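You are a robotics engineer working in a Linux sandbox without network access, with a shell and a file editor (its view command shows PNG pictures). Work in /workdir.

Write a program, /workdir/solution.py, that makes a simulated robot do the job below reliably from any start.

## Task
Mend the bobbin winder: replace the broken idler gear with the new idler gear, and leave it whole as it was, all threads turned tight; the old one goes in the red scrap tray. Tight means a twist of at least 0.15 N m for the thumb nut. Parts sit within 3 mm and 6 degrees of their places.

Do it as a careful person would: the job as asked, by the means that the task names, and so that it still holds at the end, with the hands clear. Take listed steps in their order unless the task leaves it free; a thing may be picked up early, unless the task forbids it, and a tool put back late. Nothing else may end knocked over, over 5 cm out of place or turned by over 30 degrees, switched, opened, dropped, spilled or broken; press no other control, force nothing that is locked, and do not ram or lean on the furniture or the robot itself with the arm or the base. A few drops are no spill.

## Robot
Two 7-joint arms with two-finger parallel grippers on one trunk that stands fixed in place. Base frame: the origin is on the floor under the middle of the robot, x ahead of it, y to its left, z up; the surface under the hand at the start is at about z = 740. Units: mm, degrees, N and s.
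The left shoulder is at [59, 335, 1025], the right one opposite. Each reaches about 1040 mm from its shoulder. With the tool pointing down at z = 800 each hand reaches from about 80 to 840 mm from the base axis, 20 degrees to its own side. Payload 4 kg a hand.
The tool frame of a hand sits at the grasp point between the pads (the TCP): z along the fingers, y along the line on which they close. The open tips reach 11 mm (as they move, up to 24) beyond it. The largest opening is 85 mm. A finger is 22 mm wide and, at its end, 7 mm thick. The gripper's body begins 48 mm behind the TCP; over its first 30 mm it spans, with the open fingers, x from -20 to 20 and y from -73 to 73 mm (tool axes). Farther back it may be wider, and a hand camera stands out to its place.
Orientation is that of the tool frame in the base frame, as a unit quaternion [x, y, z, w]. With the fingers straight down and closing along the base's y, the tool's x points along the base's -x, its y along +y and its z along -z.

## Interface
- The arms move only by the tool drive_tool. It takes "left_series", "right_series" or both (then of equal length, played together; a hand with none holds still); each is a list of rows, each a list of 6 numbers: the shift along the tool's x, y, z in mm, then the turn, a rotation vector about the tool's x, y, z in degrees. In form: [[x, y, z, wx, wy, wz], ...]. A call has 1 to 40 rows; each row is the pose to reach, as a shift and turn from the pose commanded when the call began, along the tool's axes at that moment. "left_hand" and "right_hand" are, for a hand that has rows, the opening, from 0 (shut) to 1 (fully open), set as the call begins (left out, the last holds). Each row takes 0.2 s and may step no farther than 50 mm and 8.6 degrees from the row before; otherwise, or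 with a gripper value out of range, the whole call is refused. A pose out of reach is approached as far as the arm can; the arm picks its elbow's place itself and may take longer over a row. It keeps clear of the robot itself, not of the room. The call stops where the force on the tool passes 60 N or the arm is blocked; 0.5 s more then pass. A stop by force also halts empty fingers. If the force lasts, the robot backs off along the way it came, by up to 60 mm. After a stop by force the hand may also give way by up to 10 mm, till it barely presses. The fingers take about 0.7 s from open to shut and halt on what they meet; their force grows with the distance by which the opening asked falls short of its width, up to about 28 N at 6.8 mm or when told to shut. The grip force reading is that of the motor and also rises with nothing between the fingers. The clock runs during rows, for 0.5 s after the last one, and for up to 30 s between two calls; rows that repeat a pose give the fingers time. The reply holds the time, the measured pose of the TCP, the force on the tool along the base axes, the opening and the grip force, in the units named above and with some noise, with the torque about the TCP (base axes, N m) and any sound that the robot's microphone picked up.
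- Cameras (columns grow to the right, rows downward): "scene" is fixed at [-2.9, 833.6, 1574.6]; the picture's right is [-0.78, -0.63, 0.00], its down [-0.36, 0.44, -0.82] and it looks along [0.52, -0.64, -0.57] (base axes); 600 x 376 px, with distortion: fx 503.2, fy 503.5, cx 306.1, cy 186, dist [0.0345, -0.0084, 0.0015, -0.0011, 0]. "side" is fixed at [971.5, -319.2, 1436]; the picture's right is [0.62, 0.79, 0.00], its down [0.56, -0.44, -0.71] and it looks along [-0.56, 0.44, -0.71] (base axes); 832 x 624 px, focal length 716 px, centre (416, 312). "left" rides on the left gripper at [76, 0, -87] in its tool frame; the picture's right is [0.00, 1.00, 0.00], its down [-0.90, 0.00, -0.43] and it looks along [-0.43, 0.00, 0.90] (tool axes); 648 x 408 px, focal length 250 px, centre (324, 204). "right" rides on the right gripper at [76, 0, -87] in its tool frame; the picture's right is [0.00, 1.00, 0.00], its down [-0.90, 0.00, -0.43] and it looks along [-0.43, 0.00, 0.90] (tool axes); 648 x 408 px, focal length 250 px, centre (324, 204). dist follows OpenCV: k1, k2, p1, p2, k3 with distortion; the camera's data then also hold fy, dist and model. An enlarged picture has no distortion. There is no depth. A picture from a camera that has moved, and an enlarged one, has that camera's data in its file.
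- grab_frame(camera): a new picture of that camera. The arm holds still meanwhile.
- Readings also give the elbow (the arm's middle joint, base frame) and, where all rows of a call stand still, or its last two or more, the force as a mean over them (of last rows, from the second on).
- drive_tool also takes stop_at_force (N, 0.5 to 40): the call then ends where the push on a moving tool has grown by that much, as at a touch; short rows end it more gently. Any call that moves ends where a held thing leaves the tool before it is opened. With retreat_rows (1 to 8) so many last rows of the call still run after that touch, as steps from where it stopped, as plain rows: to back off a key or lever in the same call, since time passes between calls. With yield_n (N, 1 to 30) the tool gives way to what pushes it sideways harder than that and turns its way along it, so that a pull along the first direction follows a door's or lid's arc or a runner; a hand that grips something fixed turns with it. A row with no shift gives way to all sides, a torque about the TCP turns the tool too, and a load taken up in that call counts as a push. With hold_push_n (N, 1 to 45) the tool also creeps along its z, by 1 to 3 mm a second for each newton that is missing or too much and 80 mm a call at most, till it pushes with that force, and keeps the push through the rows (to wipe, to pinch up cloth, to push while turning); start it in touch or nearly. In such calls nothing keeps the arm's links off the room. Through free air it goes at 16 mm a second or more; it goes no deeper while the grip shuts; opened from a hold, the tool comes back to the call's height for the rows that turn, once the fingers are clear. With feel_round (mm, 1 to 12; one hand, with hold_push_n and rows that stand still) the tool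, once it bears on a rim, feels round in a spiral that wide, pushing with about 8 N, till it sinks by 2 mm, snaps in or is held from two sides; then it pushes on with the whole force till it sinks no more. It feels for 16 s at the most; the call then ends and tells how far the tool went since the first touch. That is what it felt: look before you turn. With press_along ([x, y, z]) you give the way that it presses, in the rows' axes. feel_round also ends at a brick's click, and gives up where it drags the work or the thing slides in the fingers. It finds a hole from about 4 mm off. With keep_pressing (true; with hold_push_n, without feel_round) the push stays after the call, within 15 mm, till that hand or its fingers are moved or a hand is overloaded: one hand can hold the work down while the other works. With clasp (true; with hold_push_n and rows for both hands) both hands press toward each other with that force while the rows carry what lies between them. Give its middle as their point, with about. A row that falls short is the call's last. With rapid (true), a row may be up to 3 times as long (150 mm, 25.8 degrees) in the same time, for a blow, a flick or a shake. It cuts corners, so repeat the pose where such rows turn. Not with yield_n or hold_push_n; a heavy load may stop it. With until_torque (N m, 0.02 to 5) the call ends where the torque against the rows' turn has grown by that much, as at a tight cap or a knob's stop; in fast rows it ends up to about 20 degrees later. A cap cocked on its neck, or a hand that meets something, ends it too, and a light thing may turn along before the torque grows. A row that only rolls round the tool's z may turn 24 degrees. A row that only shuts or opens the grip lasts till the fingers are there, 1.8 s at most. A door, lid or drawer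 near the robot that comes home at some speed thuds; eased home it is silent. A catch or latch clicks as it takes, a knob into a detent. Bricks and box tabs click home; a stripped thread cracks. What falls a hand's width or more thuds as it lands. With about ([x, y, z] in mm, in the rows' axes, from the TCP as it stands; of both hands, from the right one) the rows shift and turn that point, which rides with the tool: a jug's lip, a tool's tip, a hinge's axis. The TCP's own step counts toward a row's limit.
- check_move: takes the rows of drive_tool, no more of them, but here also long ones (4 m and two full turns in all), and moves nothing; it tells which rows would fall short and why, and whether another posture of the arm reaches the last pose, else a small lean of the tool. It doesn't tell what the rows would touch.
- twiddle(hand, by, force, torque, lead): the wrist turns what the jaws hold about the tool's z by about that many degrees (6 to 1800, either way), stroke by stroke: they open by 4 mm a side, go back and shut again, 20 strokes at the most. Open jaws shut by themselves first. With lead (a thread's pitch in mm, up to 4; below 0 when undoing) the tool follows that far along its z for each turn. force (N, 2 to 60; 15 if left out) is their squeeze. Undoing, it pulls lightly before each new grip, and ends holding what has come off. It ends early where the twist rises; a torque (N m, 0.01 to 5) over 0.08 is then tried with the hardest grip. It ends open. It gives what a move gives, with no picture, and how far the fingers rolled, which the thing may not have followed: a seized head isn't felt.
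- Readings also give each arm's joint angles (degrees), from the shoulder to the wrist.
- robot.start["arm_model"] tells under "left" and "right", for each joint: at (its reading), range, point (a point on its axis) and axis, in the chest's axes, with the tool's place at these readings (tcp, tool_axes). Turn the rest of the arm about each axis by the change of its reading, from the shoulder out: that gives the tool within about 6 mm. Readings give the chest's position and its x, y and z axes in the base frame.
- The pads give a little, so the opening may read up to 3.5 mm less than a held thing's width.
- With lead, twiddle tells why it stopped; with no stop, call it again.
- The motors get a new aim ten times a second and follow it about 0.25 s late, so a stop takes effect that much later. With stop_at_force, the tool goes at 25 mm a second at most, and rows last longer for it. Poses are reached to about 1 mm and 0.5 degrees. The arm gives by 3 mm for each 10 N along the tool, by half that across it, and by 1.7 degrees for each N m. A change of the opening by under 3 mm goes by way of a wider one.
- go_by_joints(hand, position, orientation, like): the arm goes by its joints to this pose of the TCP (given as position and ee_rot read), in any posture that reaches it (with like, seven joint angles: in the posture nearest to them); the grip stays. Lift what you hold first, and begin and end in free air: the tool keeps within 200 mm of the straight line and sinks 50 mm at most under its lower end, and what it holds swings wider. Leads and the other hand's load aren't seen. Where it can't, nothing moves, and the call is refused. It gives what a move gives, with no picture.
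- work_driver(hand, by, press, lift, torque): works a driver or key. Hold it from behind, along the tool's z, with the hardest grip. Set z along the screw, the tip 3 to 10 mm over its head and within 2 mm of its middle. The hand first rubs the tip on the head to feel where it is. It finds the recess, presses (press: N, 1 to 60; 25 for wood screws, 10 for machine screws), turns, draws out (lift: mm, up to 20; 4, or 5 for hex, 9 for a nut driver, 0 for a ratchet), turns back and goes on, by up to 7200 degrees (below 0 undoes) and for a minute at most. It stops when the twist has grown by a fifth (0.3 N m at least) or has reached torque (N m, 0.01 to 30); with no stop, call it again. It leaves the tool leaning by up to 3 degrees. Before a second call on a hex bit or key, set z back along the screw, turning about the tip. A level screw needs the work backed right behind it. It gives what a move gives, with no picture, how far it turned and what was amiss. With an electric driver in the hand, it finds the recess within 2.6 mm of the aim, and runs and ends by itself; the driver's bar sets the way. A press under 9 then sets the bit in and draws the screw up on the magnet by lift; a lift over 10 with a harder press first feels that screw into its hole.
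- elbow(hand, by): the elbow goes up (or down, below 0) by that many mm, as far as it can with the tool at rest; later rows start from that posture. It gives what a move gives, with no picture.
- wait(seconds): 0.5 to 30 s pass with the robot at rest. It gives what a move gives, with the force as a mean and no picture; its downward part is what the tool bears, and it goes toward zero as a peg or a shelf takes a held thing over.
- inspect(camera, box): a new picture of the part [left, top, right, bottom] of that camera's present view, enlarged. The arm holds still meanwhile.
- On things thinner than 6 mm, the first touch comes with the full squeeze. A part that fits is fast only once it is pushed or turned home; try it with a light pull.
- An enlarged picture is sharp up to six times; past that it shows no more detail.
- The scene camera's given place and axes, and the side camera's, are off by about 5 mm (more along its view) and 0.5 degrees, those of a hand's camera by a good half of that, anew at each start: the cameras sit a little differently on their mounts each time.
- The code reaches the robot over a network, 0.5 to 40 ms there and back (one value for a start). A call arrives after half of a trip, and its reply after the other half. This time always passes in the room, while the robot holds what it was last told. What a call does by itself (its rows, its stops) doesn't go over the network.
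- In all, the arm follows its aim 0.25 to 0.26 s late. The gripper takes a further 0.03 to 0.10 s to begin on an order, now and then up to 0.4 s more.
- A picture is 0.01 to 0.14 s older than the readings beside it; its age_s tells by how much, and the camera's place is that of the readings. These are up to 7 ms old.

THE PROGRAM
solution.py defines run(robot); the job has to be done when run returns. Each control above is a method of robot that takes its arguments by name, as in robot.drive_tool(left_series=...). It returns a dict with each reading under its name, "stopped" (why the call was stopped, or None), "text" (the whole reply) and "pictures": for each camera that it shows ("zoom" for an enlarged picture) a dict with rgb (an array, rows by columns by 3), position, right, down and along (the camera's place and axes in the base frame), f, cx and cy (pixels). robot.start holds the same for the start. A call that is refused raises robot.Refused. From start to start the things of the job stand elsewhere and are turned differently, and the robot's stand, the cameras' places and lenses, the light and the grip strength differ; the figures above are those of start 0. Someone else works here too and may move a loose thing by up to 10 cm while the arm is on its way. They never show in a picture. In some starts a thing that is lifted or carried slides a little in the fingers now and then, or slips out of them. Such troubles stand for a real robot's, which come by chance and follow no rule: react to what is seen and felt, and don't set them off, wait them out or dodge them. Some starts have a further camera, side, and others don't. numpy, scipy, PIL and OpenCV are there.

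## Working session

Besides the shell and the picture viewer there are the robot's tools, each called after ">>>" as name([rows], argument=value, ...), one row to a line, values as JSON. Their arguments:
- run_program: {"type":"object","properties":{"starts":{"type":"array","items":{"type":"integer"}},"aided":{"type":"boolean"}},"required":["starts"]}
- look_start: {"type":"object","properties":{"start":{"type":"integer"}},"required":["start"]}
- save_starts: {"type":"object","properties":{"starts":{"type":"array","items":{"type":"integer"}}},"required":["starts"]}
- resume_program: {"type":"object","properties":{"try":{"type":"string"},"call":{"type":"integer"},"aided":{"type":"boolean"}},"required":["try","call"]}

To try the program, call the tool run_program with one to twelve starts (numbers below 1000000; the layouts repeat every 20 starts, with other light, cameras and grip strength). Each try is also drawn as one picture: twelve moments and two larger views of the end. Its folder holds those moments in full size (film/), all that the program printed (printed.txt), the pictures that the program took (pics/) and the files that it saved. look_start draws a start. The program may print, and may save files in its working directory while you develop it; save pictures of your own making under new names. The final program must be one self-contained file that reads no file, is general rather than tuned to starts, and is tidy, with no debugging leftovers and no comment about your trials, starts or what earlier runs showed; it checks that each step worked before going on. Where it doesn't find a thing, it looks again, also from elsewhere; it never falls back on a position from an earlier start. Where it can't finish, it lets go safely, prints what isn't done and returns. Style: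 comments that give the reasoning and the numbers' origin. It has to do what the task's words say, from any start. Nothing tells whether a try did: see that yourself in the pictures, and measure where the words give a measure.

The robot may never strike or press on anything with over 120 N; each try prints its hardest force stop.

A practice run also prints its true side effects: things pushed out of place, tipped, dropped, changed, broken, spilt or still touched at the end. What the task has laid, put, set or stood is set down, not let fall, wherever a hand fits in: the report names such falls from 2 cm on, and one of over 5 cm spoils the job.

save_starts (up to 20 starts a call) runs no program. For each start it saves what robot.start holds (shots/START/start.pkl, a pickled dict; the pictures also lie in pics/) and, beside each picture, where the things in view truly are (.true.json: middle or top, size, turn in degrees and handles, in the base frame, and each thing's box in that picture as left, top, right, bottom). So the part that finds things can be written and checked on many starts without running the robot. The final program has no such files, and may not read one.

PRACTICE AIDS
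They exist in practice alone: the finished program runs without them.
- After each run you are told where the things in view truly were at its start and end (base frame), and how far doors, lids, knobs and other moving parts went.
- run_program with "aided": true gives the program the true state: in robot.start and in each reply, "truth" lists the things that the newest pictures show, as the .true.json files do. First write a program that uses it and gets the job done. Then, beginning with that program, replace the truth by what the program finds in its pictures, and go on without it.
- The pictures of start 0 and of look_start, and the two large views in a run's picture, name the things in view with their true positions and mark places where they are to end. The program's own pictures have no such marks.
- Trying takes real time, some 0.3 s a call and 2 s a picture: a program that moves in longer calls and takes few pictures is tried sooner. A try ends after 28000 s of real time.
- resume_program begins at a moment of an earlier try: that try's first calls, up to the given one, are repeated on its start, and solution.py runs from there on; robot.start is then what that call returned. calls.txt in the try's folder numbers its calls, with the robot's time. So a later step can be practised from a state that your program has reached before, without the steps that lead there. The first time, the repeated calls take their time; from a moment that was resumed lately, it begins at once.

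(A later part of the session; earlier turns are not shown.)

>>> run_program(starts=[0,23,31,35], aided=true)

```text
start 0: the program ran to its end; ended at 651 s after 393 calls; force stops 0; side effects: none; picture: runs/011_start0/film.png
truly, at the start (base frame, mm): bobbin winder bed middle [549.0, 115.0, 773.0], turned -105.0 degrees; drive gear middle [558.0, 149.0, 784.0], turned -105.0 degrees; spindle gear middle [537.0, 74.0, 787.0], turned -105.0 degrees; idler gear middle [410.0, 50.0, 751.0], turned -7.0 degrees; bridge plate middle [549.0, 116.0, 790.0], turned -105.0 degrees; thumb nut middle [569.0, 189.0, 802.0], turned -105.0 degrees; thumb nut middle [529.0, 43.0, 802.0], turned -105.0 degrees; crank middle [542.0, 153.0, 820.0], turned -105.0 degrees; broken idler gear middle [545.0, 103.0, 773.0], turned -105.0 degrees; red scrap tray top [585.0, -157.0, 744.0], turned 100.0 degrees; spares dish middle [533.0, 362.0, 748.0], turned -101.0 degrees; scrap tray middle [585.0, -157.0, 748.0], turned -80.0 degrees; bobbin winder leaflet middle [782.0, 143.0, 873.0], turned -86.0 degrees
truly, at the end (base frame, mm): bobbin winder bed middle [548.0, 116.0, 773.0], turned -106.0 degrees; drive gear middle [557.0, 149.0, 784.0], turned -105.0 degrees; spindle gear middle [537.0, 74.0, 787.0], turned -109.0 degrees; idler gear middle [545.0, 104.0, 773.0], turned -29.0 degrees; bridge plate middle [549.0, 116.0, 790.0], turned -106.0 degrees; thumb nut middle [569.0, 190.0, 802.0], turned 148.0 degrees; thumb nut middle [528.0, 44.0, 802.0], turned -6.0 degrees; crank middle [541.0, 154.0, 820.0], turned -105.0 degrees; broken idler gear middle [585.0, -158.0, 755.0], turned -89.0 degrees; red scrap tray top [584.0, -158.0, 744.0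], turned 101.0 degrees; bobbin winder leaflet middle [782.0, 143.0, 873.0], turned -86.0 degrees; spares dish middle [533.0, 362.0, 748.0], turned -101.0 degrees; scrap tray middle [584.0, -158.0, 748.0], turned -79.0 degrees
The bobbin winder is mended.

start 23: the program ran to its end; ended at 664 s after 389 calls; force stops 0; side effects: none; picture: runs/011_start23/film.png
truly, at the start (base frame, mm): bobbin winder bed middle [466.0, 69.0, 773.0], turned -97.0 degrees; drive gear middle [470.0, 103.0, 784.0], turned -97.0 degrees; spindle gear middle [460.0, 26.0, 787.0], turned -97.0 degrees; idler gear middle [508.0, 242.0, 751.0], turned 124.0 degrees; bridge plate middle [466.0, 70.0, 790.0], turned -97.0 degrees; thumb nut middle [475.0, 145.0, 802.0], turned -97.0 degrees; thumb nut middle [457.0, -6.0, 802.0], turned -97.0 degrees; crank middle [454.0, 105.0, 820.0], turned -97.0 degrees; broken idler gear middle [464.0, 56.0, 773.0], turned -97.0 degrees; red scrap tray top [420.0, -96.0, 744.0], turned -2.0 degrees; scrap tray middle [420.0, -96.0, 748.0], turned 178.0 degrees; spares dish middle [387.0, 311.0, 748.0], turned -92.0 degrees; bobbin winder leaflet middle [703.0, 57.0, 873.0], turned -81.0 degrees
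truly, at the end (base frame, mm): bobbin winder bed middle [465.0, 70.0, 773.0], turned -97.0 degrees; drive gear middle [469.0, 105.0, 784.0], turned -97.0 degrees; spindle gear middle [460.0, 27.0, 787.0], turned -99.0 degrees; idler gear middle [463.0, 57.0, 773.0], turned 109.0 degrees; bridge plate middle [465.0, 71.0, 790.0], turned -97.0 degrees; thumb nut middle [474.0, 146.0, 802.0], turned -177.0 degrees; thumb nut middle [456.0, -5.0, 802.0], turned -34.0 degrees; crank middle [453.0, 107.0, 820.0], turned -97.0 degrees; broken idler gear middle [418.0, -98.0, 755.0], turned -84.0 degrees; red scrap tray top [420.0, -96.0, 744.0], turned -2.0 degrees; bobbin winder leaflet middle [703.0, 57.0, 873.0], turned -81.0 degrees; scrap tray middle [420.0, -96.0, 748.0], turned 178.0 degrees; spares dish middle [387.0, 311.0, 748.0], turned -92.0 degrees
The bobbin winder is mended.

start 31: the program ran to its end; ended at 560 s after 314 calls; force stops 0; side effects: none; picture: runs/011_start31/film.png
truly, at the start (base frame, mm): bobbin winder bed middle [659.0, 59.0, 773.0], turned -102.0 degrees; drive gear middle [666.0, 94.0, 784.0], turned -102.0 degrees; spindle gear middle [650.0, 17.0, 787.0], turned -102.0 degrees; idler gear middle [508.0, 85.0, 751.0], turned 151.0 degrees; bridge plate middle [659.0, 60.0, 790.0], turned -102.0 degrees; thumb nut middle [674.0, 135.0, 802.0], turned -102.0 degrees; thumb nut middle [643.0, -14.0, 802.0], turned -102.0 degrees; crank middle [649.0, 97.0, 820.0], turned -102.0 degrees; broken idler gear middle [656.0, 47.0, 773.0], turned -102.0 degrees; red scrap tray top [447.0, -92.0, 744.0], turned -42.0 degrees; spares dish middle [583.0, 279.0, 748.0], turned -72.0 degrees; scrap tray middle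 [447.0, -92.0, 748.0], turned 138.0 degrees; bobbin winder leaflet middle [852.0, 60.0, 873.0], turned -92.0 degrees
truly, at the end (base frame, mm): bobbin winder bed middle [656.0, 61.0, 773.0], turned -100.0 degrees; drive gear middle [663.0, 95.0, 784.0], turned -100.0 degrees; spindle gear middle [649.0, 19.0, 787.0], turned -100.0 degrees; idler gear middle [654.0, 48.0, 773.0], turned 144.0 degrees; bridge plate middle [657.0, 63.0, 790.0], turned -100.0 degrees; thumb nut middle [670.0, 137.0, 802.0], turned 138.0 degrees; thumb nut middle [604.0, -99.0, 751.0], turned 59.0 degrees; crank middle [559.0, 136.0, 757.0], turned -102.0 degrees; broken idler gear middle [447.0, -92.0, 755.0], turned -90.0 degrees; red scrap tray top [447.0, -92.0, 744.0], turned -42.0 degrees; scrap tray middle [447.0, -92.0, 748.0], turned 138.0 degrees
the fingers met something on their way down; trying again
Stopped: the thumb nut is nowhere to be seen. Not done: put the second nut back, turn the second nut tight, put the crank back.

start 35: the program ran to its end; ended at 655 s after 385 calls; force stops 0; side effects: none; picture: runs/011_start35/film.png
truly, at the start (base frame, mm): bobbin winder bed middle [452.0, 115.0, 773.0], turned -42.0 degrees; drive gear middle [426.0, 138.0, 784.0], turned -42.0 degrees; spindle gear middle [484.0, 86.0, 787.0], turned -42.0 degrees; idler gear middle [266.0, 246.0, 751.0], turned 154.0 degrees; bridge plate middle [451.0, 115.0, 790.0], turned -42.0 degrees; thumb nut middle [394.0, 166.0, 802.0], turned -42.0 degrees; thumb nut middle [508.0, 65.0, 802.0], turned -42.0 degrees; crank middle [414.0, 125.0, 820.0], turned -42.0 degrees; broken idler gear middle [461.0, 106.0, 773.0], turned -42.0 degrees; red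 scrap tray top [475.0, -77.0, 744.0], turned 88.0 degrees; scrap tray middle [475.0, -77.0, 748.0], turned -92.0 degrees; bobbin winder leaflet middle [706.0, 162.0, 873.0], turned -83.0 degrees; spares dish middle [428.0, 428.0, 748.0], turned -90.0 degrees
truly, at the end (base frame, mm): bobbin winder bed middle [451.0, 116.0, 773.0], turned -41.0 degrees; drive gear middle [425.0, 139.0, 784.0], turned -41.0 degrees; spindle gear middle [483.0, 88.0, 787.0], turned -37.0 degrees; idler gear middle [460.0, 107.0, 773.0], turned 157.0 degrees; bridge plate middle [451.0, 117.0, 790.0], turned -41.0 degrees; thumb nut middle [393.0, 167.0, 802.0], turned 85.0 degrees; thumb nut middle [507.0, 66.0, 802.0], turned 72.0 degrees; crank middle [414.0, 127.0, 820.0], turned -41.0 degrees; broken idler gear middle [475.0, -79.0, 755.0], turned -60.0 degrees; red scrap tray top [475.0, -77.0, 744.0], turned 88.0 degrees; bobbin winder leaflet middle [706.0, 162.0, 873.0], turned -83.0 degrees; scrap tray middle [475.0, -77.0, 748.0], turned -92.0 degrees; spares dish middle [428.0, 428.0, 748.0], turned -90.0 degrees
The bobbin winder is mended.
```

```bash
cd /workdir; ls runs | tail -5; cut -c1-260 runs/011_start0/notes.txt | grep -v "undo\|travel\|chose" | head -150
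```

```text
010_start26
011_start0
011_start23
011_start31
011_start35
0 0 STEP find the things
1 9.8 unwound right [329.8, -419.8, 1130.1] [-116.2, -21.3, -66.1, 93.7, -19.7, 94.7, -39.9]
2 11.3 unwound left [399.1, 129.7, 1110.2] [3.5, 13.9, -35.6, 81.5, 8.2, 87.2, 141.3]
5 11.3    fit 1 BED+ pic 3 (551.7 113.4 741.6 | 74.6 t0.0) score 0.77 d [23.33, -3.82, 1.58]
5 11.3    brass 0.11999999731779099 0.2800000011920929
18 23.6 calibrated 5 (548.8 115.9 743.1 | -105.2 t0.0) share 0.63 mount [0.48, -0.52, -2.6, 0.15, 0.27, -0.12]
21 28.0    fit 2 TRAY pic 10 (586.2 -157.0 743.0 | 100.7 t0.0) score 0.86 d [0.97, -0.64, -0.06]
22 28.0    fit 3 TRAY pic 11 (531.0 362.4 744.1 | 79.4 t0.0) score 0.84 d [-0.86, 0.44, 0.97]
23 28.0    fit 4 GEAR pic 12 (410.0 50.2 743.3 | 6.2 t0.0) score 0.94 d [0.51, -0.59, 0.24]
23 28.0 survey [('winder', '(548.8 115.9 743.1 | -105.2 t0.0)'), ('red tray', '(586.2 -157.0 743.1 | 100.7 t0.0)'), ('blue dish', '(531.0 362.4 743.1 | 79.4 t0.0)'), ('new gear', '(410.0 50.2 743.1 | 6.2 t0.0)')] front 390.99
23 28.0       truth [('bobbin winder bed', [549.0, 115.0, 773.0], -105.0, 0, [740.0, 806.0]), ('idler gear', [410.0, 50.0, 751.0], -7.0, 0, [740.0, 762.0]), ('broken idler gear', [545.0, 103.0, 773.0], -105.0, 0, [762.0, 784.0])]
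23 28.0 STEP take off the crank
25 32.5    fit 5 BED+ pic 13 (547.7 115.9 743.1 | -105.3 t0.0) score 0.66 d [-1.03, 0.03, 0.0]
26 32.5    fit 6 CRANK pic 14 (557.2 149.5 797.8 | -105.3 t0.0) score 0.87 d [0.24, -0.12, -1.29]
26 32.5   take crank (557.2 149.5 797.8 | -105.3 t0.0)
26 32.5       truth [('bobbin winder bed', [549.0, 115.0, 773.0], -105.0, 0, [740.0, 806.0]), ('crank', [542.0, 153.0, 820.0], -105.0, 0, [796.0, 843.0])]
32 39.1    settled 4 [-0.03, 0.24, 0.84, -0.31, 0.16, 0.18]
33 40.2   gripped 22.0 28.0 [-0.4, -0.1, -0.1]
35 43.3       > drive_tool ['heard: pop'] F [0.0, -0.8, -0.2] o 22.0
37 49.6       > drive_tool ["stopped in row 10 (left hand): the force on the tool changed by as much as was asked; the commanded pose now lies on the row's line, as far along as the tool go"] F [0.9, 0.1, 1.3] o 22.0
37 49.6    lowered [-1.22, -0.42, 0.77, 0.07, -0.07, -0.12] [0.9, 0.1, 1.3]
39 51.7    fit 7 CRANK pic 15 (457.7 170.5 748.4 | -150.0 t31.7) score 0.81 d [0.53, 1.11, 0.0]
39 51.7   set down crank (457.7 170.5 748.4 | -150.0 t31.7)
39 51.7       truth [('crank', [445.0, 192.0, 757.0], -150.0, 32, [723.0, 792.0])]
39 51.7 STEP take off the first nut
41 54.3    fit 8 BED+ pic 16 (549.7 115.3 743.1 | -105.3 t0.0) score 0.93 d [1.96, -0.64, 0.0]
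42 54.3    fit 9 NUT pic 17 (570.0 189.6 797.3 | -104.3 t0.0) score 0.76 d [-0.0, 0.05, 0.22]
42 54.3   take thumb nut (570.0 189.6 797.3 | -104.3 t0.0)
42 54.3       truth [('bobbin winder bed', [549.0, 115.0, 773.0], -105.0, 0, [740.0, 806.0]), ('thumb nut', [569.0, 189.0, 802.0], -105.0, 0, [794.0, 810.0]), ('thumb nut', [529.0, 43.0, 802.0], -105.0, 0, [794.0, 810.0])]
48 60.7    settled 4 [-0.31, -0.94, 0.09, 0.08, -0.01, -0.11]
54 66.5    settled 4 [0.7, 0.04, 0.19, -0.22, -0.2, 0.06]
81 149.0   gripped 22.1 27.6 [-0.8, -0.4, -0.4]
84 155.0       > drive_tool ["stopped in row 10 (left hand): the force on the tool changed by as much as was asked; the commanded pose now lies on the row's line, as far along as the tool go"] F [0.2, -0.5, 0.2] o 22.1
84 155.0    lowered [0.14, -0.85, 0.2, -0.0, -0.0, 0.0] [0.2, -0.5, 0.2]
86 156.9    fit 10 NUT pic 18 (609.5 250.3 743.1 | -105.2 t0.0) score 0.81 d [-1.45, 0.07, 0.0]
86 156.9   set down thumb nut (609.5 250.3 743.1 | -105.2 t0.0)
86 156.9       truth [('thumb nut', [609.0, 250.0, 748.0], 86.0, 0, [740.0, 756.0]), ('thumb nut', [529.0, 43.0, 802.0], -106.0, 0, [794.0, 810.0])]
86 156.9 STEP take off the second nut
88 159.7    fit 11 BED+ pic 19 (548.9 115.6 743.1 | -105.6 t0.0) score 0.61 d [-0.77, 0.33, 0.0]
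89 159.7    fit 12 NUT pic 20 (528.9 43.5 796.7 | -104.2 t0.0) score 0.77 d [0.09, 0.11, -0.42]
89 159.7   take thumb nut (528.9 43.5 796.7 | -104.2 t0.0)
89 159.7       truth [('bobbin winder bed', [549.0, 115.0, 773.0], -106.0, 0, [740.0, 806.0]), ('thumb nut', [609.0, 250.0, 748.0], 86.0, 0, [740.0, 756.0]), ('thumb nut', [529.0, 43.0, 802.0], -106.0, 0, [794.0, 810.0])]
95 166.8    settled 4 [-0.37, -0.84, 0.23, -0.05, -0.11, -0.06]
101 172.7    settled 4 [0.29, 0.88, -0.77, 0.0, -0.06, 0.21]
128 257.1   gripped 22.6 27.3 [2.0, 3.7, -1.1]
131 264.0       > drive_tool ["stopped in row 9 (left hand): the force on the tool changed by as much as was asked; the commanded pose now lies on the row's line, as far along as the tool got"] F [-0.6, -0.5, 0.7] o 22.6
131 264.0    lowered [-0.78, -0.18, 0.2, -0.11, -0.04, -0.0] [-0.6, -0.5, 0.7]
133 266.1    fit 13 NUT pic 21 (508.1 -38.0 743.1 | -111.1 t0.0) score 0.76 d [-1.42, -1.28, 0.0]
133 266.1   set down thumb nut (508.1 -38.0 743.1 | -111.1 t0.0)
133 266.1       truth [('thumb nut', [609.0, 250.0, 748.0], 86.0, 0, [740.0, 756.0]), ('thumb nut', [508.0, -38.0, 748.0], 69.0, 0, [740.0, 756.0])]
133 266.1 STEP take off the bridge plate
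135 269.1    fit 14 BED+ pic 22 (548.7 114.7 743.1 | -105.6 t0.0) score 0.98 d [-0.26, -0.9, 0.0]
136 269.1    fit 15 PLATE pic 23 (549.0 115.8 789.9 | -105.7 t0.0) score 0.98 d [0.09, 0.09, 0.83]
136 269.1   take bridge plate (549.0 115.8 789.9 | -105.7 t0.0)
136 269.1       truth [('bobbin winder bed', [549.0, 115.0, 773.0], -106.0, 0, [740.0, 806.0]), ('bridge plate', [549.0, 116.0, 790.0], -106.0, 0, [786.0, 794.0])]
142 275.4    settled 4 [-0.06, 0.75, -0.1, 0.41, 0.06, -0.06]
143 276.5   gripped 26.0 27.5 [-0.5, -1.7, 0.0]
146 282.2    fit 16 TRAY pic 24 (533.0 360.4 743.1 | 79.3 t0.0) score 0.60 d [1.96, -1.99, 0.0]
148 285.6       > drive_tool ["stopped in row 9 (left hand): the force on the tool changed by as much as was asked; the commanded pose now lies on the row's line, as far along as the tool got"] F [-0.9, 0.7, 0.3] o 26.0
148 285.6    lowered [0.04, -0.19, -0.88, -0.02, -0.11, 0.11] [-0.9, 0.7, 0.3]
150 287.5    fit 17 PLATE pic 25 (533.3 359.7 759.1 | -100.6 t0.0) score 0.99 d [0.32, -0.69, 0.0]
150 287.5   set down bridge plate (533.3 359.7 759.1 | -100.6 t0.0)
150 287.5       truth [('bridge plate', [533.0, 360.0, 760.0], -101.0, 0, [756.0, 764.0])]
150 287.5 STEP put the broken gear in the tray
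152 290.0    fit 18 BED+ pic 26 (548.6 115.0 743.1 | -105.6 t0.0) score 0.97 d [-0.08, 0.34, 0.0]
153 290.0    fit 19 GEAR pic 27 (545.3 102.6 765.2 | -105.6 t0.0) score 0.80 d [0.16, 0.04, 0.15]
153 290.0   take broken gear (545.3 102.6 765.2 | -105.6 t0.0)
153 290.0       truth [('bobbin winder bed', [549.0, 115.0, 773.0], -106.0, 0, [740.0, 806.0]), ('drive gear', [559.0, 149.0, 784.0], -105.0, 0, [762.0, 805.0]), ('spindle gear', [537.0, 74.0, 787.0], -106.0, 0, [762.0, 812.0]), ('idler gear', [410.0, 50.0, 75
159 296.3    settled 4 [0.47, -1.03, -0.03, 0.25, -0.35, 0.1]
160 297.6   gripped 21.5 27.7 [2.0, 1.3, 2.9]
163 303.1    fit 20 TRAY pic 28 (585.7 -158.0 743.1 | 100.7 t0.0) score 0.82 d [-0.53, -1.03, 0.0]
165 307.1       > drive_tool ["stopped in row 10 (left hand): the force on the tool changed by as much as was asked; the commanded pose now lies on the row's line, as far along as the tool go"] F [0.6, 0.4, 0.5] o 21.5
165 307.1    lowered [0.76, 0.0, -0.21, -0.04, -0.1, 0.19] [0.6, 0.4, 0.5]
167 309.2    fit 21 GEAR pic 29 (585.4 -157.5 747.1 | -89.6 t0.0) score 0.98 d [-0.34, 0.56, -0.0]
167 309.2   set down broken gear (585.4 -157.5 747.1 | -89.6 t0.0)
167 309.2       truth [('drive gear', [559.0, 149.0, 784.0], -105.0, 0, [762.0, 805.0]), ('spindle gear', [537.0, 74.0, 787.0], -106.0, 0, [762.0, 812.0]), ('idler gear', [410.0, 50.0, 751.0], -7.0, 0, [740.0, 762.0]), ('broken idler gear', [585.0, -158.0, 755
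167 309.2 STEP fit the new gear
169 311.3    fit 22 GEAR pic 30 (410.2 50.1 743.1 | 6.3 t0.0) score 0.96 d [0.13, -0.18, -0.0]
169 311.3   take new gear (410.2 50.1 743.1 | 6.3 t0.0)
169 311.3       truth [('bobbin winder bed', [549.0, 115.0, 773.0], -106.0, 0, [740.0, 806.0]), ('drive gear', [559.0, 149.0, 784.0], -105.0, 0, [762.0, 805.0]), ('spindle gear', [537.0, 74.0, 787.0], -106.0, 0, [762.0, 812.0]), ('idler gear', [410.0, 50.0, 75
175 317.6    settled 4 [0.88, 0.19, 0.18, 0.13, -0.05, -0.09]
176 318.9   gripped 21.2 27.9 [-0.1, 0.2, 1.1]
177 318.9    fit 23 GEAR pic 31 (410.4 50.1 743.3 | 6.0 t0.1) score 0.96 d [0.0, -0.17, 0.01]
177 318.9    in hand new gear change [-0.03, -0.17, 0.01, 0.01, 0.05, 0.33] local (0.7 -0.2 35.1 | 90.1 t179.9)
179 322.1    fit 24 BED pic 32 (548.6 114.9 743.1 | -105.6 t0.0) score 0.99 d [-0.02, -0.15, 0.0]
180 322.1    fit 25 GEAR pic 33 (543.3 101.5 824.4 | -15.3 t1.6) score 0.93 d [1.11, 0.02, -0.98]
180 322.1    in hand new gear change [0.16, 0.04, -0.94, 0.03, 1.56, 0.05] local (1.9 -0.1 34.1 | 90.2 t178.4)
186 328.1    settled 4 [-0.19, 0.03, 0.11, 0.02, 0.14, 0.37]
186 328.1       truth [('bobbin winder bed', [549.0, 115.0, 773.0], -106.0, 0, [740.0, 806.0]), ('drive gear', [559.0, 149.0, 784.0], -105.0, 0, [762.0, 805.0]), ('spindle gear', [537.0, 74.0, 787.0], -106.0, 0, [762.0, 812.0]), ('idler gear', [545.0, 104.0, 7
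187 329.1       > drive_tool ["stopped in row 2 (left hand): the force on the tool changed by as much as was asked; the commanded pose now lies on the row's line, as far along as the tool got"] F [0.6, -0.2, -0.1] o 21.2
188 330.1       > drive_tool ["stopped in row 3 (left hand): the force on the tool changed by as much as was asked; the commanded pose now lies on the row's line, as far along as the tool got"] F [0.3, 0.1, 0.5] o 21.2
189 331.1       > drive_tool ["stopped in row 2 (left hand): the force on the tool changed by as much as was asked; the commanded pose now lies on the row's line, as far along as the tool got"] F [-0.6, 0.2, 0.5] o 21.2
189 331.1    lowered [-0.4, 0.24, -20.1, -0.02, -0.14, -0.27] [-0.6, 0.2, 0.5]
190 334.7       > drive_tool ['the left tool went since the first touch: [0.4, -0.7, -19.1]', 'stopped in row 2 (left hand): it sank and bears again, or is held from two sides; the commanded pose is now the measured one'] F [0.2, -0.9, -0.2] o 21.2
190 334.7    felt [0.5, -0.33, -1.22, 0.0, 0.59, -0.36] [0.2, -0.9, -0.2]
192 336.6    fit 26 BED+ pic 34 (548.6 114.8 743.1 | -105.6 t0.0) score 0.97 d [0.03, -0.07, 0.0]
193 336.6    fit 27 GEAR pic 35 (545.4 102.6 765.5 | -106.2 t0.0) score 0.97 d [0.31, 0.32, 0.37]
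193 336.6   mounted new gear 0.37 (12.6 0.2 22.4 | -0.6 t0.0)
193 336.6       truth [('bobbin winder bed', [549.0, 115.0, 773.0], -106.0, 0, [740.0, 806.0]), ('drive gear', [559.0, 149.0, 784.0], -105.0, 0, [762.0, 805.0]), ('spindle gear', [537.0, 74.0, 787.0], -106.0, 0, [762.0, 812.0]), ('idler gear', [545.0, 103.0, 7
193 336.6 STEP put the bridge plate back
195 339.3    fit 28 PLATE pic 36 (533.1 360.3 759.1 | -100.5 t0.0) score 0.89 d [-0.17, 0.63, 0.0]
195 339.3   take bridge plate (533.1 360.3 759.1 | -100.5 t0.0)
195 339.3       truth [('bobbin winder bed', [549.0, 115.0, 773.0], -106.0, 0, [740.0, 806.0]), ('bridge plate', [533.0, 360.0, 760.0], -101.0, 0, [756.0, 764.0])]
201 345.6    settled 4 [0.17, 0.46, 0.11, -0.22, -0.38, 0.04]
202 346.7   gripped 26.1 27.9 [0.8, -0.5, 0.6]
203 346.7    fit 29 PLATE pic 37 (533.6 359.8 759.2 | -100.4 t0.2) score 0.94 d [0.17, -0.04, -0.08]
203 346.7    in hand bridge plate change [0.18, -0.04, -0.08, 0.0, -0.02, -0.27] local (0.3 -0.0 15.7 | 179.8 t179.7)
205 350.4    fit 30 BED+ pic 38 (548.9 114.6 743.1 | -105.6 t0.0) score 0.86 d [0.27, -0.2, 0.0]
206 350.4    fit 31 PLATE pic 39 (547.7 114.5 821.3 | -105.3 t0.2) score 0.95 d [-0.05, -0.05, -0.49]
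206 350.4    in hand bridge plate change [-0.04, -0.05, -0.49, -0.01, -0.03, 0.02] local (0.2 -0.1 15.2 | 179.8 t179.7)
212 355.0    settled 4 [0.45, 0.07, 0.7, -0.49, 0.02, 0.23]
212 355.0       truth [('bobbin winder bed', [549.0, 115.0, 773.0], -106.0, 0, [740.0, 806.0]), ('bridge plate', [549.0, 116.0, 818.0], -106.0, 0, [814.0, 822.0])]
213 358.9       > drive_tool ["stopped in row 17 (left hand): the force on the tool changed by as much as was asked; the commanded pose now lies on the row's line, as far along as the tool go"] F [-0.2, -0.1, -0.5] o 26.1
214 360.0       > drive_tool ["stopped in row 3 (left hand): the force on the tool changed by as much as was asked; the commanded pose now lies on the row's line, as far along as the tool got"] F [0.2, 0.7, -0.1] o 26.1
215 360.9       > drive_tool ["stopped in row 2 (left hand): the force on the tool changed by as much as was asked; the commanded pose now lies on the row's line, as far along as the tool got"] F [-0.7, 1.8, 0.8] o 26.1
215 360.9    lowered [0.53, -0.65, -1.09, 0.0, 0.05, 0.09] [-0.7, 1.8, 0.8]
217 363.0    fit 32 BED+ pic 40 (548.6 114.8 743.1 | -105.6 t0.0) score 1.00 d [-0.24, 0.2, 0.0]
218 363.0    fit 33 PLATE pic 41 (549.3 114.8 789.8 | -105.6 t0.0) score 0.96 d [0.41, -0.96, 0.75]
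218 363.0   mounted bridge plate 0.75 (-0.2 0.7 46.8 | -0.0 t0.0)
218 363.0       truth [('bobbin winder bed', [549.0, 115.0, 773.0], -106.0, 0, [740.0, 806.0]), ('bridge plate', [549.0, 115.0, 790.0], -106.0, 0, [786.0, 794.0])]
218 363.0 STEP put the first nut back
220 365.4    fit 34 NUT pic 42 (609.2 249.7 743.1 | -103.9 t0.0) score 0.76 d [-0.36, -0.57, 0.0]
220 365.4   take thumb nut (609.2 249.7 743.1 | -103.9 t0.0)
220 365.4       truth [('bobbin winder bed', [549.0, 115.0, 773.0], -106.0, 0, [740.0, 806.0]), ('thumb nut', [609.0, 250.0, 748.0], 86.0, 0, [740.0, 756.0]), ('thumb nut', [508.0, -38.0, 748.0], 69.0, 0, [740.0, 756.0])]
226 371.6    settled 4 [-0.44, 0.09, -0.24, -0.03, 0.23, -0.33]
227 372.8   gripped 23.7 28.3 [0.7, 0.2, 1.9]
228 372.8    fit 35 NUT pic 43 (610.3 249.7 743.0 | -104.2 t0.2) score 0.73 d [-0.03, -0.13, -0.0]
228 372.8    in hand thumb nut change [-0.03, -0.14, -0.0, -0.0, 0.0, 0.45] local (0.5 -0.1 25.6 | 178.7 t179.8)
230 376.4    fit 36 BED+ pic 44 (549.6 115.1 743.1 | -105.7 t0.0) score 0.78 d [0.99, 0.29, 0.0]
231 376.4    fit 37 NUT pic 45 (568.9 188.7 822.9 | -15.6 t0.7) score 0.90 d [0.52, -0.0, -0.5]
231 376.4    in hand thumb nut change [0.2, -0.01, -0.5, -0.01, 0.71, -0.0] local (1.0 -0.1 25.1 | 178.7 t179.1)
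237 381.4    settled 4 [0.15, 0.74, 0.08, -0.21, -0.39, -0.02]
237 381.4       truth [('bobbin winder bed', [549.0, 115.0, 773.0], -106.0, 0, [740.0, 806.0]), ('thumb nut', [570.0, 190.0, 816.0], 175.0, 1, [808.0, 824.0]), ('thumb nut', [508.0, -38.0, 748.0], 69.0, 0, [740.0, 756.0])]
238 383.2       > drive_tool ["stopped in row 6 (left hand): the force on the tool changed by as much as was asked; the commanded pose now lies on the row's line, as far along as the tool got"] F [0.0, -0.4, 0.6] o 23.3
238 383.2    lowered [0.29, 0.38, -0.29, 0.21, 0.39, 0.02] [0.0, -0.4, 0.6]
240 385.3    fit 38 BED+ pic 46 (549.8 115.4 743.1 | -105.8 t0.0) score 0.64 d [0.24, 0.28, 0.0]
241 385.3    fit 39 NUT pic 47 (570.8 189.4 803.8 | -106.4 t0.0) score 0.92 d [-0.03, -0.12, 6.7]
241 385.3   mounted thumb nut 6.7 (-76.9 0.0 60.7 | -0.6 t0.0)
241 385.3       truth [('bobbin winder bed', [549.0, 115.0, 773.0], -106.0, 0, [740.0, 806.0]), ('thumb nut', [570.0, 189.0, 808.0], 176.0, 0, [800.0, 816.0]), ('thumb nut', [508.0, -38.0, 748.0], 69.0, 0, [740.0, 756.0])]
241 385.3 STEP turn the first nut tight
243 386.4    fit 40 BED+ pic 48 (549.4 115.4 743.1 | -105.7 t0.0) score 0.60 d [-0.44, 0.03, 0.0]
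244 386.4    fit 41 NUT pic 49 (570.3 189.5 802.9 | -106.3 t0.0) score 0.83 d [0.12, -0.1, 5.78]
250 392.8    settled 4 [0.32, -1.28, -0.19, 0.04, 0.25, 0.0]
256 398.1    settled 4 [-0.29, 0.21, -0.19, 0.18, 0.04, -0.1]
257 402.2    screw 0 [569.5, 189.1, 827.0] [0.5, -0.7, -2.4] [-0.05, -0.03, -0.06] 22.1
257 402.2       truth [('thumb nut', [570.0, 189.0, 807.0], -4.0, 0, [799.0, 815.0]), ('thumb nut', [508.0, -38.0, 748.0], 69.0, 0, [740.0, 756.0])]
259 409.0    screw 1 [569.3, 189.0, 826.8] [-1.6, 0.0, 0.0] [0.12, -0.06, -0.01] 21.8
259 409.0       truth [('thumb nut', [570.0, 189.0, 807.0], 176.0, 0, [799.0, 815.0]), ('thumb nut', [508.0, -38.0, 748.0], 69.0, 0, [740.0, 756.0])]
261 415.0    screw 2 [569.6, 189.8, 827.5] [-0.5, -2.3, 2.4] [0.12, -0.09, -0.02] 22.0
261 415.0       truth [('thumb nut', [570.0, 189.0, 806.0], -4.0, 0, [798.0, 814.0]), ('thumb nut', [508.0, -38.0, 748.0], 69.0, 0, [740.0, 756.0])]
```

```bash
cd /workdir && ls -la . src dev && cat src/a_shapes.py
```

```text
.:
total 104
drwxr-xr-x  9 agent agent  4096 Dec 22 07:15 .
drwxr-xr-x 22 root  root   4096 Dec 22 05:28 ..
drwxr-xr-x  2 agent agent  4096 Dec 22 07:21 dev
drwxr-xr-x  2 agent agent  4096 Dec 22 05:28 pics
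drwxr-xr-x 23 agent agent  4096 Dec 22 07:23 runs
drwxr-xr-x 22 agent agent  4096 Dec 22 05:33 shots
-rw-r--r--  1 agent agent 67663 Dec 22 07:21 solution.py
drwxr-xr-x  2 agent agent  4096 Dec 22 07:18 src
drwxr-xr-x  3 agent agent  4096 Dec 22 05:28 start0
drwxr-xr-x  2 agent agent  4096 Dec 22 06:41 v

dev:
total 188
drwxr-xr-x 2 agent agent  4096 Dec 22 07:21 .
drwxr-xr-x 9 agent agent  4096 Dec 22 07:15 ..
-rw-r--r-- 1 agent agent  1769 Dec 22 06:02 arm2.py
-rw-r--r-- 1 agent agent  2249 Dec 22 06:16 ba1.py
-rw-r--r-- 1 agent agent  2678 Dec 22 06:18 ba2.py
-rw-r--r-- 1 agent agent  2251 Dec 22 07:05 ba3.py
-rw-r--r-- 1 agent agent  3750 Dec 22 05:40 base.py
-rw-r--r-- 1 agent agent   599 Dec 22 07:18 build.py
-rw-r--r-- 1 agent agent   899 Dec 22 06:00 camoff.py
-rw-r--r-- 1 agent agent   948 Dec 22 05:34 e1.py
-rw-r--r-- 1 agent agent   319 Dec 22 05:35 e2.py
-rw-r--r-- 1 agent agent  1386 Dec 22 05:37 e3.py
-rw-r--r-- 1 agent agent  2008 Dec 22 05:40 e4.py
-rw-r--r-- 1 agent agent  2055 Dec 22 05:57 e5.py
-rw-r--r-- 1 agent agent  3377 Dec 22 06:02 e6.py
-rw-r--r-- 1 agent agent  3514 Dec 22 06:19 e7.py
-rw-r--r-- 1 agent agent  3607 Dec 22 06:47 e8.py
-rw-r--r-- 1 agent agent  2189 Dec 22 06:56 e9.py
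-rw-r--r-- 1 agent agent  1699 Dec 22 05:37 geo.py
-rw-r--r-- 1 agent agent   551 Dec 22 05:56 jl.py
-rw-r--r-- 1 agent agent   888 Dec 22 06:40 lg.py
-rw-r--r-- 1 agent agent   400 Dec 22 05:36 mont.py
-rw-r--r-- 1 agent agent  1395 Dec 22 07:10 ortho.py
-rw-r--r-- 1 agent agent 67663 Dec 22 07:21 sol.py
-rw-r--r-- 1 agent agent  1850 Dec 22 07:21 t1.py
-rw-r--r-- 1 agent agent   692 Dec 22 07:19 t2.py
-rw-r--r-- 1 agent agent  1809 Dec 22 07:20 t3.py
-rw-r--r-- 1 agent agent  1064 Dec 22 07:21 t4.py
-rw-r--r-- 1 agent agent   608 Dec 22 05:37 true_pose.npy
-rw-r--r-- 1 agent agent  5733 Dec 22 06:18 vis0.py

src:
total 92
drwxr-xr-x 2 agent agent  4096 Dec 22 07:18 .
drwxr-xr-x 9 agent agent  4096 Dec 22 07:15 ..
-rw-r--r-- 1 agent agent  8273 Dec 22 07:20 a_shapes.py
-rw-r--r-- 1 agent agent 12473 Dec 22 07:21 b_vision.py
-rw-r--r-- 1 agent agent  4911 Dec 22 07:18 c_arm.py
-rw-r--r-- 1 agent agent 12974 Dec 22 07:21 d_bench.py
-rw-r--r-- 1 agent agent 25473 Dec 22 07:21 e_job.py
-rw-r--r-- 1 agent agent  3559 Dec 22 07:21 z_dev.py
"""Mend the bobbin winder: swap its broken idler gear for the new one.

The crank, both thumb nuts and the bridge plate come off and are laid aside,
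the broken gear goes in the red tray, the new one on its pin, and the rest goes
back on in reverse order. The left arm does all the work and its hand camera
all the measuring: the known outline of a thing is fitted to the edges in a
picture. Each step is checked by sight or feel before the next begins.

Units are mm, degrees, N and N m. A pose is a 4 x 4 matrix in the base frame.
"""
import math
from functools import cached_property, lru_cache

import cv2
import numpy as np
from numpy.linalg import inv, norm
from scipy.ndimage import maximum_filter1d, minimum_filter1d
from scipy.spatial import ConvexHull
from scipy.spatial.transform import Rotation


class Trouble(Exception):
    """A step went wrong in a way that another attempt may put right."""


class Stuck(Exception):
    """The job can't be finished."""


# ---------------------------------------------------------------- poses

def shift(x=0., y=0., z=0.):
    pose = np.eye(4)
    pose[:3, 3] = x, y, z
    return pose


def turn(x=0., y=0., z=0.):
    """The pose of a rotation vector in degrees."""
    pose = np.eye(4)
    pose[:3, :3] = Rotation.from_rotvec([x, y, z], degrees=True).as_matrix()
    return pose


def as_row(pose):
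    """Shift and rotation vector of a pose: a row for drive_tool."""
    return np.r_[pose[:3, 3], Rotation.from_matrix(pose[:3, :3]).as_rotvec(degrees=True)]


def apply(pose, points):
    return np.asarray(points, float) @ pose[:3, :3].T + pose[:3, 3]


def moved_to(pose, place):
    return shift(*(np.asarray(place) - pose[:3, 3])) @ pose


def wrap(angle, period=360.):
    return (angle + period / 2) % period - period / 2


def heading(pose):
    """Turn about the vertical, read off the y axis, which a lean leaves alone."""
    return math.degrees(math.atan2(-pose[0, 1], pose[1, 1]))


def tilt(pose):
    return math.degrees(math.acos(np.clip(pose[2, 2], -1, 1)))


def apart(a, b):
    return norm(a[:3, 3] - b[:3, 3])


def downward(place, yaw, lean=0.):
    """A tool pose with the fingers down; a lean above 0 lifts the camera's side."""
    return shift(*place) @ turn(z=yaw) @ turn(y=180 + lean)


def grid(*sides):
    return np.stack(np.meshgrid(*sides, indexing='ij'), -1).reshape(-1, len(sides)).astype(float)


def span(reach, step):
    count = int(reach / step)
    return np.arange(-count, count + 1) * step


# ---------------------------------------------------------------- shapes

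def ring(radius, z, x=0., y=0., corners=32):
    angle = np.arange(corners) * 2 * math.pi / corners
    return np.c_[x + radius * np.cos(angle), y + radius * np.sin(angle), np.full(corners, z)]


def lathe(profile, x=0., y=0., corners=32):
    """Corners of a round body, from its (radius, z) pairs."""
    return np.vstack([ring(radius, z, x, y, corners) for radius, z in profile])


def slab(half_x, half_y, profile):
    """Corners of a box with round ends; the halves reach to the roundings' middles."""
    return np.vstack([lathe(profile, x, y, 12) for x, y in grid((-half_x, half_x), (-half_y, half_y))])


def teeth(z):
    """An idler's rim: 28 teeth of module 1.5, 2.9 wide at the root and 1.4 at the tip."""
    tooth = [[19.1, -1.45, z], [22.45, -.7, z], [22.45, .7, z], [19.1, 1.45, z]]
    return np.vstack([apply(turn(z=k * TOOTH), tooth) for k in range(28)])


class Solid:
    """A convex body. Its silhouette is looked for if it has a tint (see TINTS)."""

    def __init__(self, points, tint=None):
        hull = ConvexHull(points)
        self.points, self.tint = hull.points[hull.vertices], tint
        self.planes = np.unique(hull.equations.round(4), axis=0)

    def outside(self, points):
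        """How far each point lies outside each face."""
        return points @ self.planes[:, :3].T + self.planes[:, 3]

    def hides(self, eye, points, grown):
        """Which lines of sight pass through the body, grown by that many mm."""
        near, far = self.outside(points) - grown, self.outside(eye) - grown
        crossing = near / np.where(near == far, 1e-9, near - far)
        enter = np.where(near >= far, crossing, 0).max(1)
        leave = np.where(near < far, crossing, 1).min(1)
        return np.maximum(enter, 0) < np.minimum(leave, 1)


class Shape:
    """Solids, and sharp rims on their faces as (corners, 1 if facing up or -1 if down)."""

    def __init__(self, solids, rims=()):
        self.solids, self.rims = solids, rims
        self.points = np.vstack([solid.points for solid in solids])
        self.middle = (self.points.min(0) + self.points.max(0)) / 2
        self.radius = norm(self.points - self.middle, axis=1).max()

    @cached_property
    def skin(self):
        """Points some 5 mm apart all over the surface, to check clearances with."""
        points = [self.points]
        for solid in self.solids:
            low, high = solid.points.min(0), solid.points.max(0)
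            cells = grid(*(np.linspace(a, b, int((b - a) / 5) + 2) for a, b in zip(low, high)))
            depth = solid.outside(cells).max(1)
            points.append(cells[(depth < .1) & (depth > -4)])
        return np.vstack(points)


# The sizes are those of this make of winder, as measured on its parts. A part's
# origin is the middle of its underside. The bed's x runs along the row of gears
# from the drive gear to the spindle.
TOOTH = 360 / 28
STUDS, DRIVE, PIN, SPINDLE = (-77., 75.), -35., 13., 43.
BED_TOP, TRAY_FLOOR, TRAY_RIM = 22., 4., 16.
EDGE = [(4.6 * math.cos(a), 4.6 * math.sin(a)) for a in np.radians([0, 22.5, 45, 67.5, 85])]
BED = Shape(
    [Solid(slab(90.06, 43.12, [(r, z) for r, h in EDGE for z in (7.4 - h, 17.4 + h)]), 'teal')]
    + [Solid(lathe([(radius, 0), (radius, top)], x, corners=12)) for x, radius, top in (
        (STUDS[0], 7.5, 46), (STUDS[0], 3, 66), (STUDS[1], 7.5, 46), (STUDS[1], 3, 66),
        (DRIVE, 28.5, 32), (DRIVE, 11, 45), (DRIVE, 6, 56), (DRIVE, 4, 65), (PIN, 3, 39.5),
        (SPINDLE, 10.5, 32), (SPINDLE, 6, 45), (SPINDLE, 3, 72))])
TRAY = Shape([Solid(slab(43, 33, [(10, 0), (12, 14), (11, TRAY_RIM)]), 'any')])
GEAR = Shape(
    [Solid(lathe([(19.1, 0), (19.1, 10)])), Solid(lathe([(11, 10), (11, 21.2), (10.2, 22)]), 'any')],
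    [(teeth(10), 1), (ring(3.45, 21.8), 1), (teeth(0), -1), (ring(3.45, .2), -1)])
PLATE = Shape(
    [Solid(grid((-88, 88), (-13, 13), (0, 8)))],
    [(rim, facing) for z, facing in ((8, 1), (0, -1)) for rim in (
        np.array([[-88, -13, z], [88, -13, z], [88, 13, z], [-88, 13, z]], float),
        ring(3.7, z, -76), ring(6.75, z, -34), ring(3.8, z, 44), ring(3.7, z, 76))])
NUT = Shape([Solid(lathe([(10.9, 2.9), (11.9, 3.9), (11.9, 15), (10.9, 16)]), 'dark'),
             Solid(lathe([(7, 0), (7, 2.9)], corners=16))], [(ring(3.4, 16), 1)])
CRANK = Shape(
    [Solid(lathe([(10.2, 0), (11, .8), (11, 23.7), (10.2, 24.5)]), 'any'),
     Solid(grid((-5.8, 5.8), (-41.7, 0), (20, 23.5)), 'any'),
     Solid(lathe([(4.5, 23.5), (7.1, 29.5), (8.3, 42), (5, 47.2)], y=-36, corners=24), 'any')],
    [(ring(10.2, 24.5), 1)])


def fingertips(opening):
    """How far the tips reach past the TCP: they swing on links of 57 mm, 24 at the most."""
    return 24 - 57.15 + math.sqrt(57.15 ** 2 - (opening / 2 - 6) ** 2)


@lru_cache(maxsize=None)
def hand_shape(opening):
    """The hand in tool axes: pads, fingers, links, then body, camera and wrist."""
    pad, tip = opening / 2, fingertips(opening)
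    solids = []
    for side in (1, -1):
        solids += [Solid(points * [1, side, 1]) for points in (
            grid((-11, 11), (pad, pad + 7.5), (tip - 38, tip)),
            np.vstack([grid((-8, 8), (pad + 7, pad + 14), (tip - 18,)),
                       grid((-13, 13), (pad, pad + 22), (tip - 48,))]),
            np.vstack([grid((-19, 19), (pad, pad + 27), (tip - 42,)),
                       grid((-20, 20), (8, min(73, pad + 50)), (-78,))]))]
    return Shape(solids + [Solid(grid((-20, 20), (-38, 38), (-78, -55))),
                           Solid(lathe([(38, -78), (50, -130), (50, -250)], corners=12))])


# The camera's housing, left out of the hand because it hides nothing from its own lens.
HOUSING = Shape([Solid(grid((50, 105), (-25, 25), (-130, -78)))])
```

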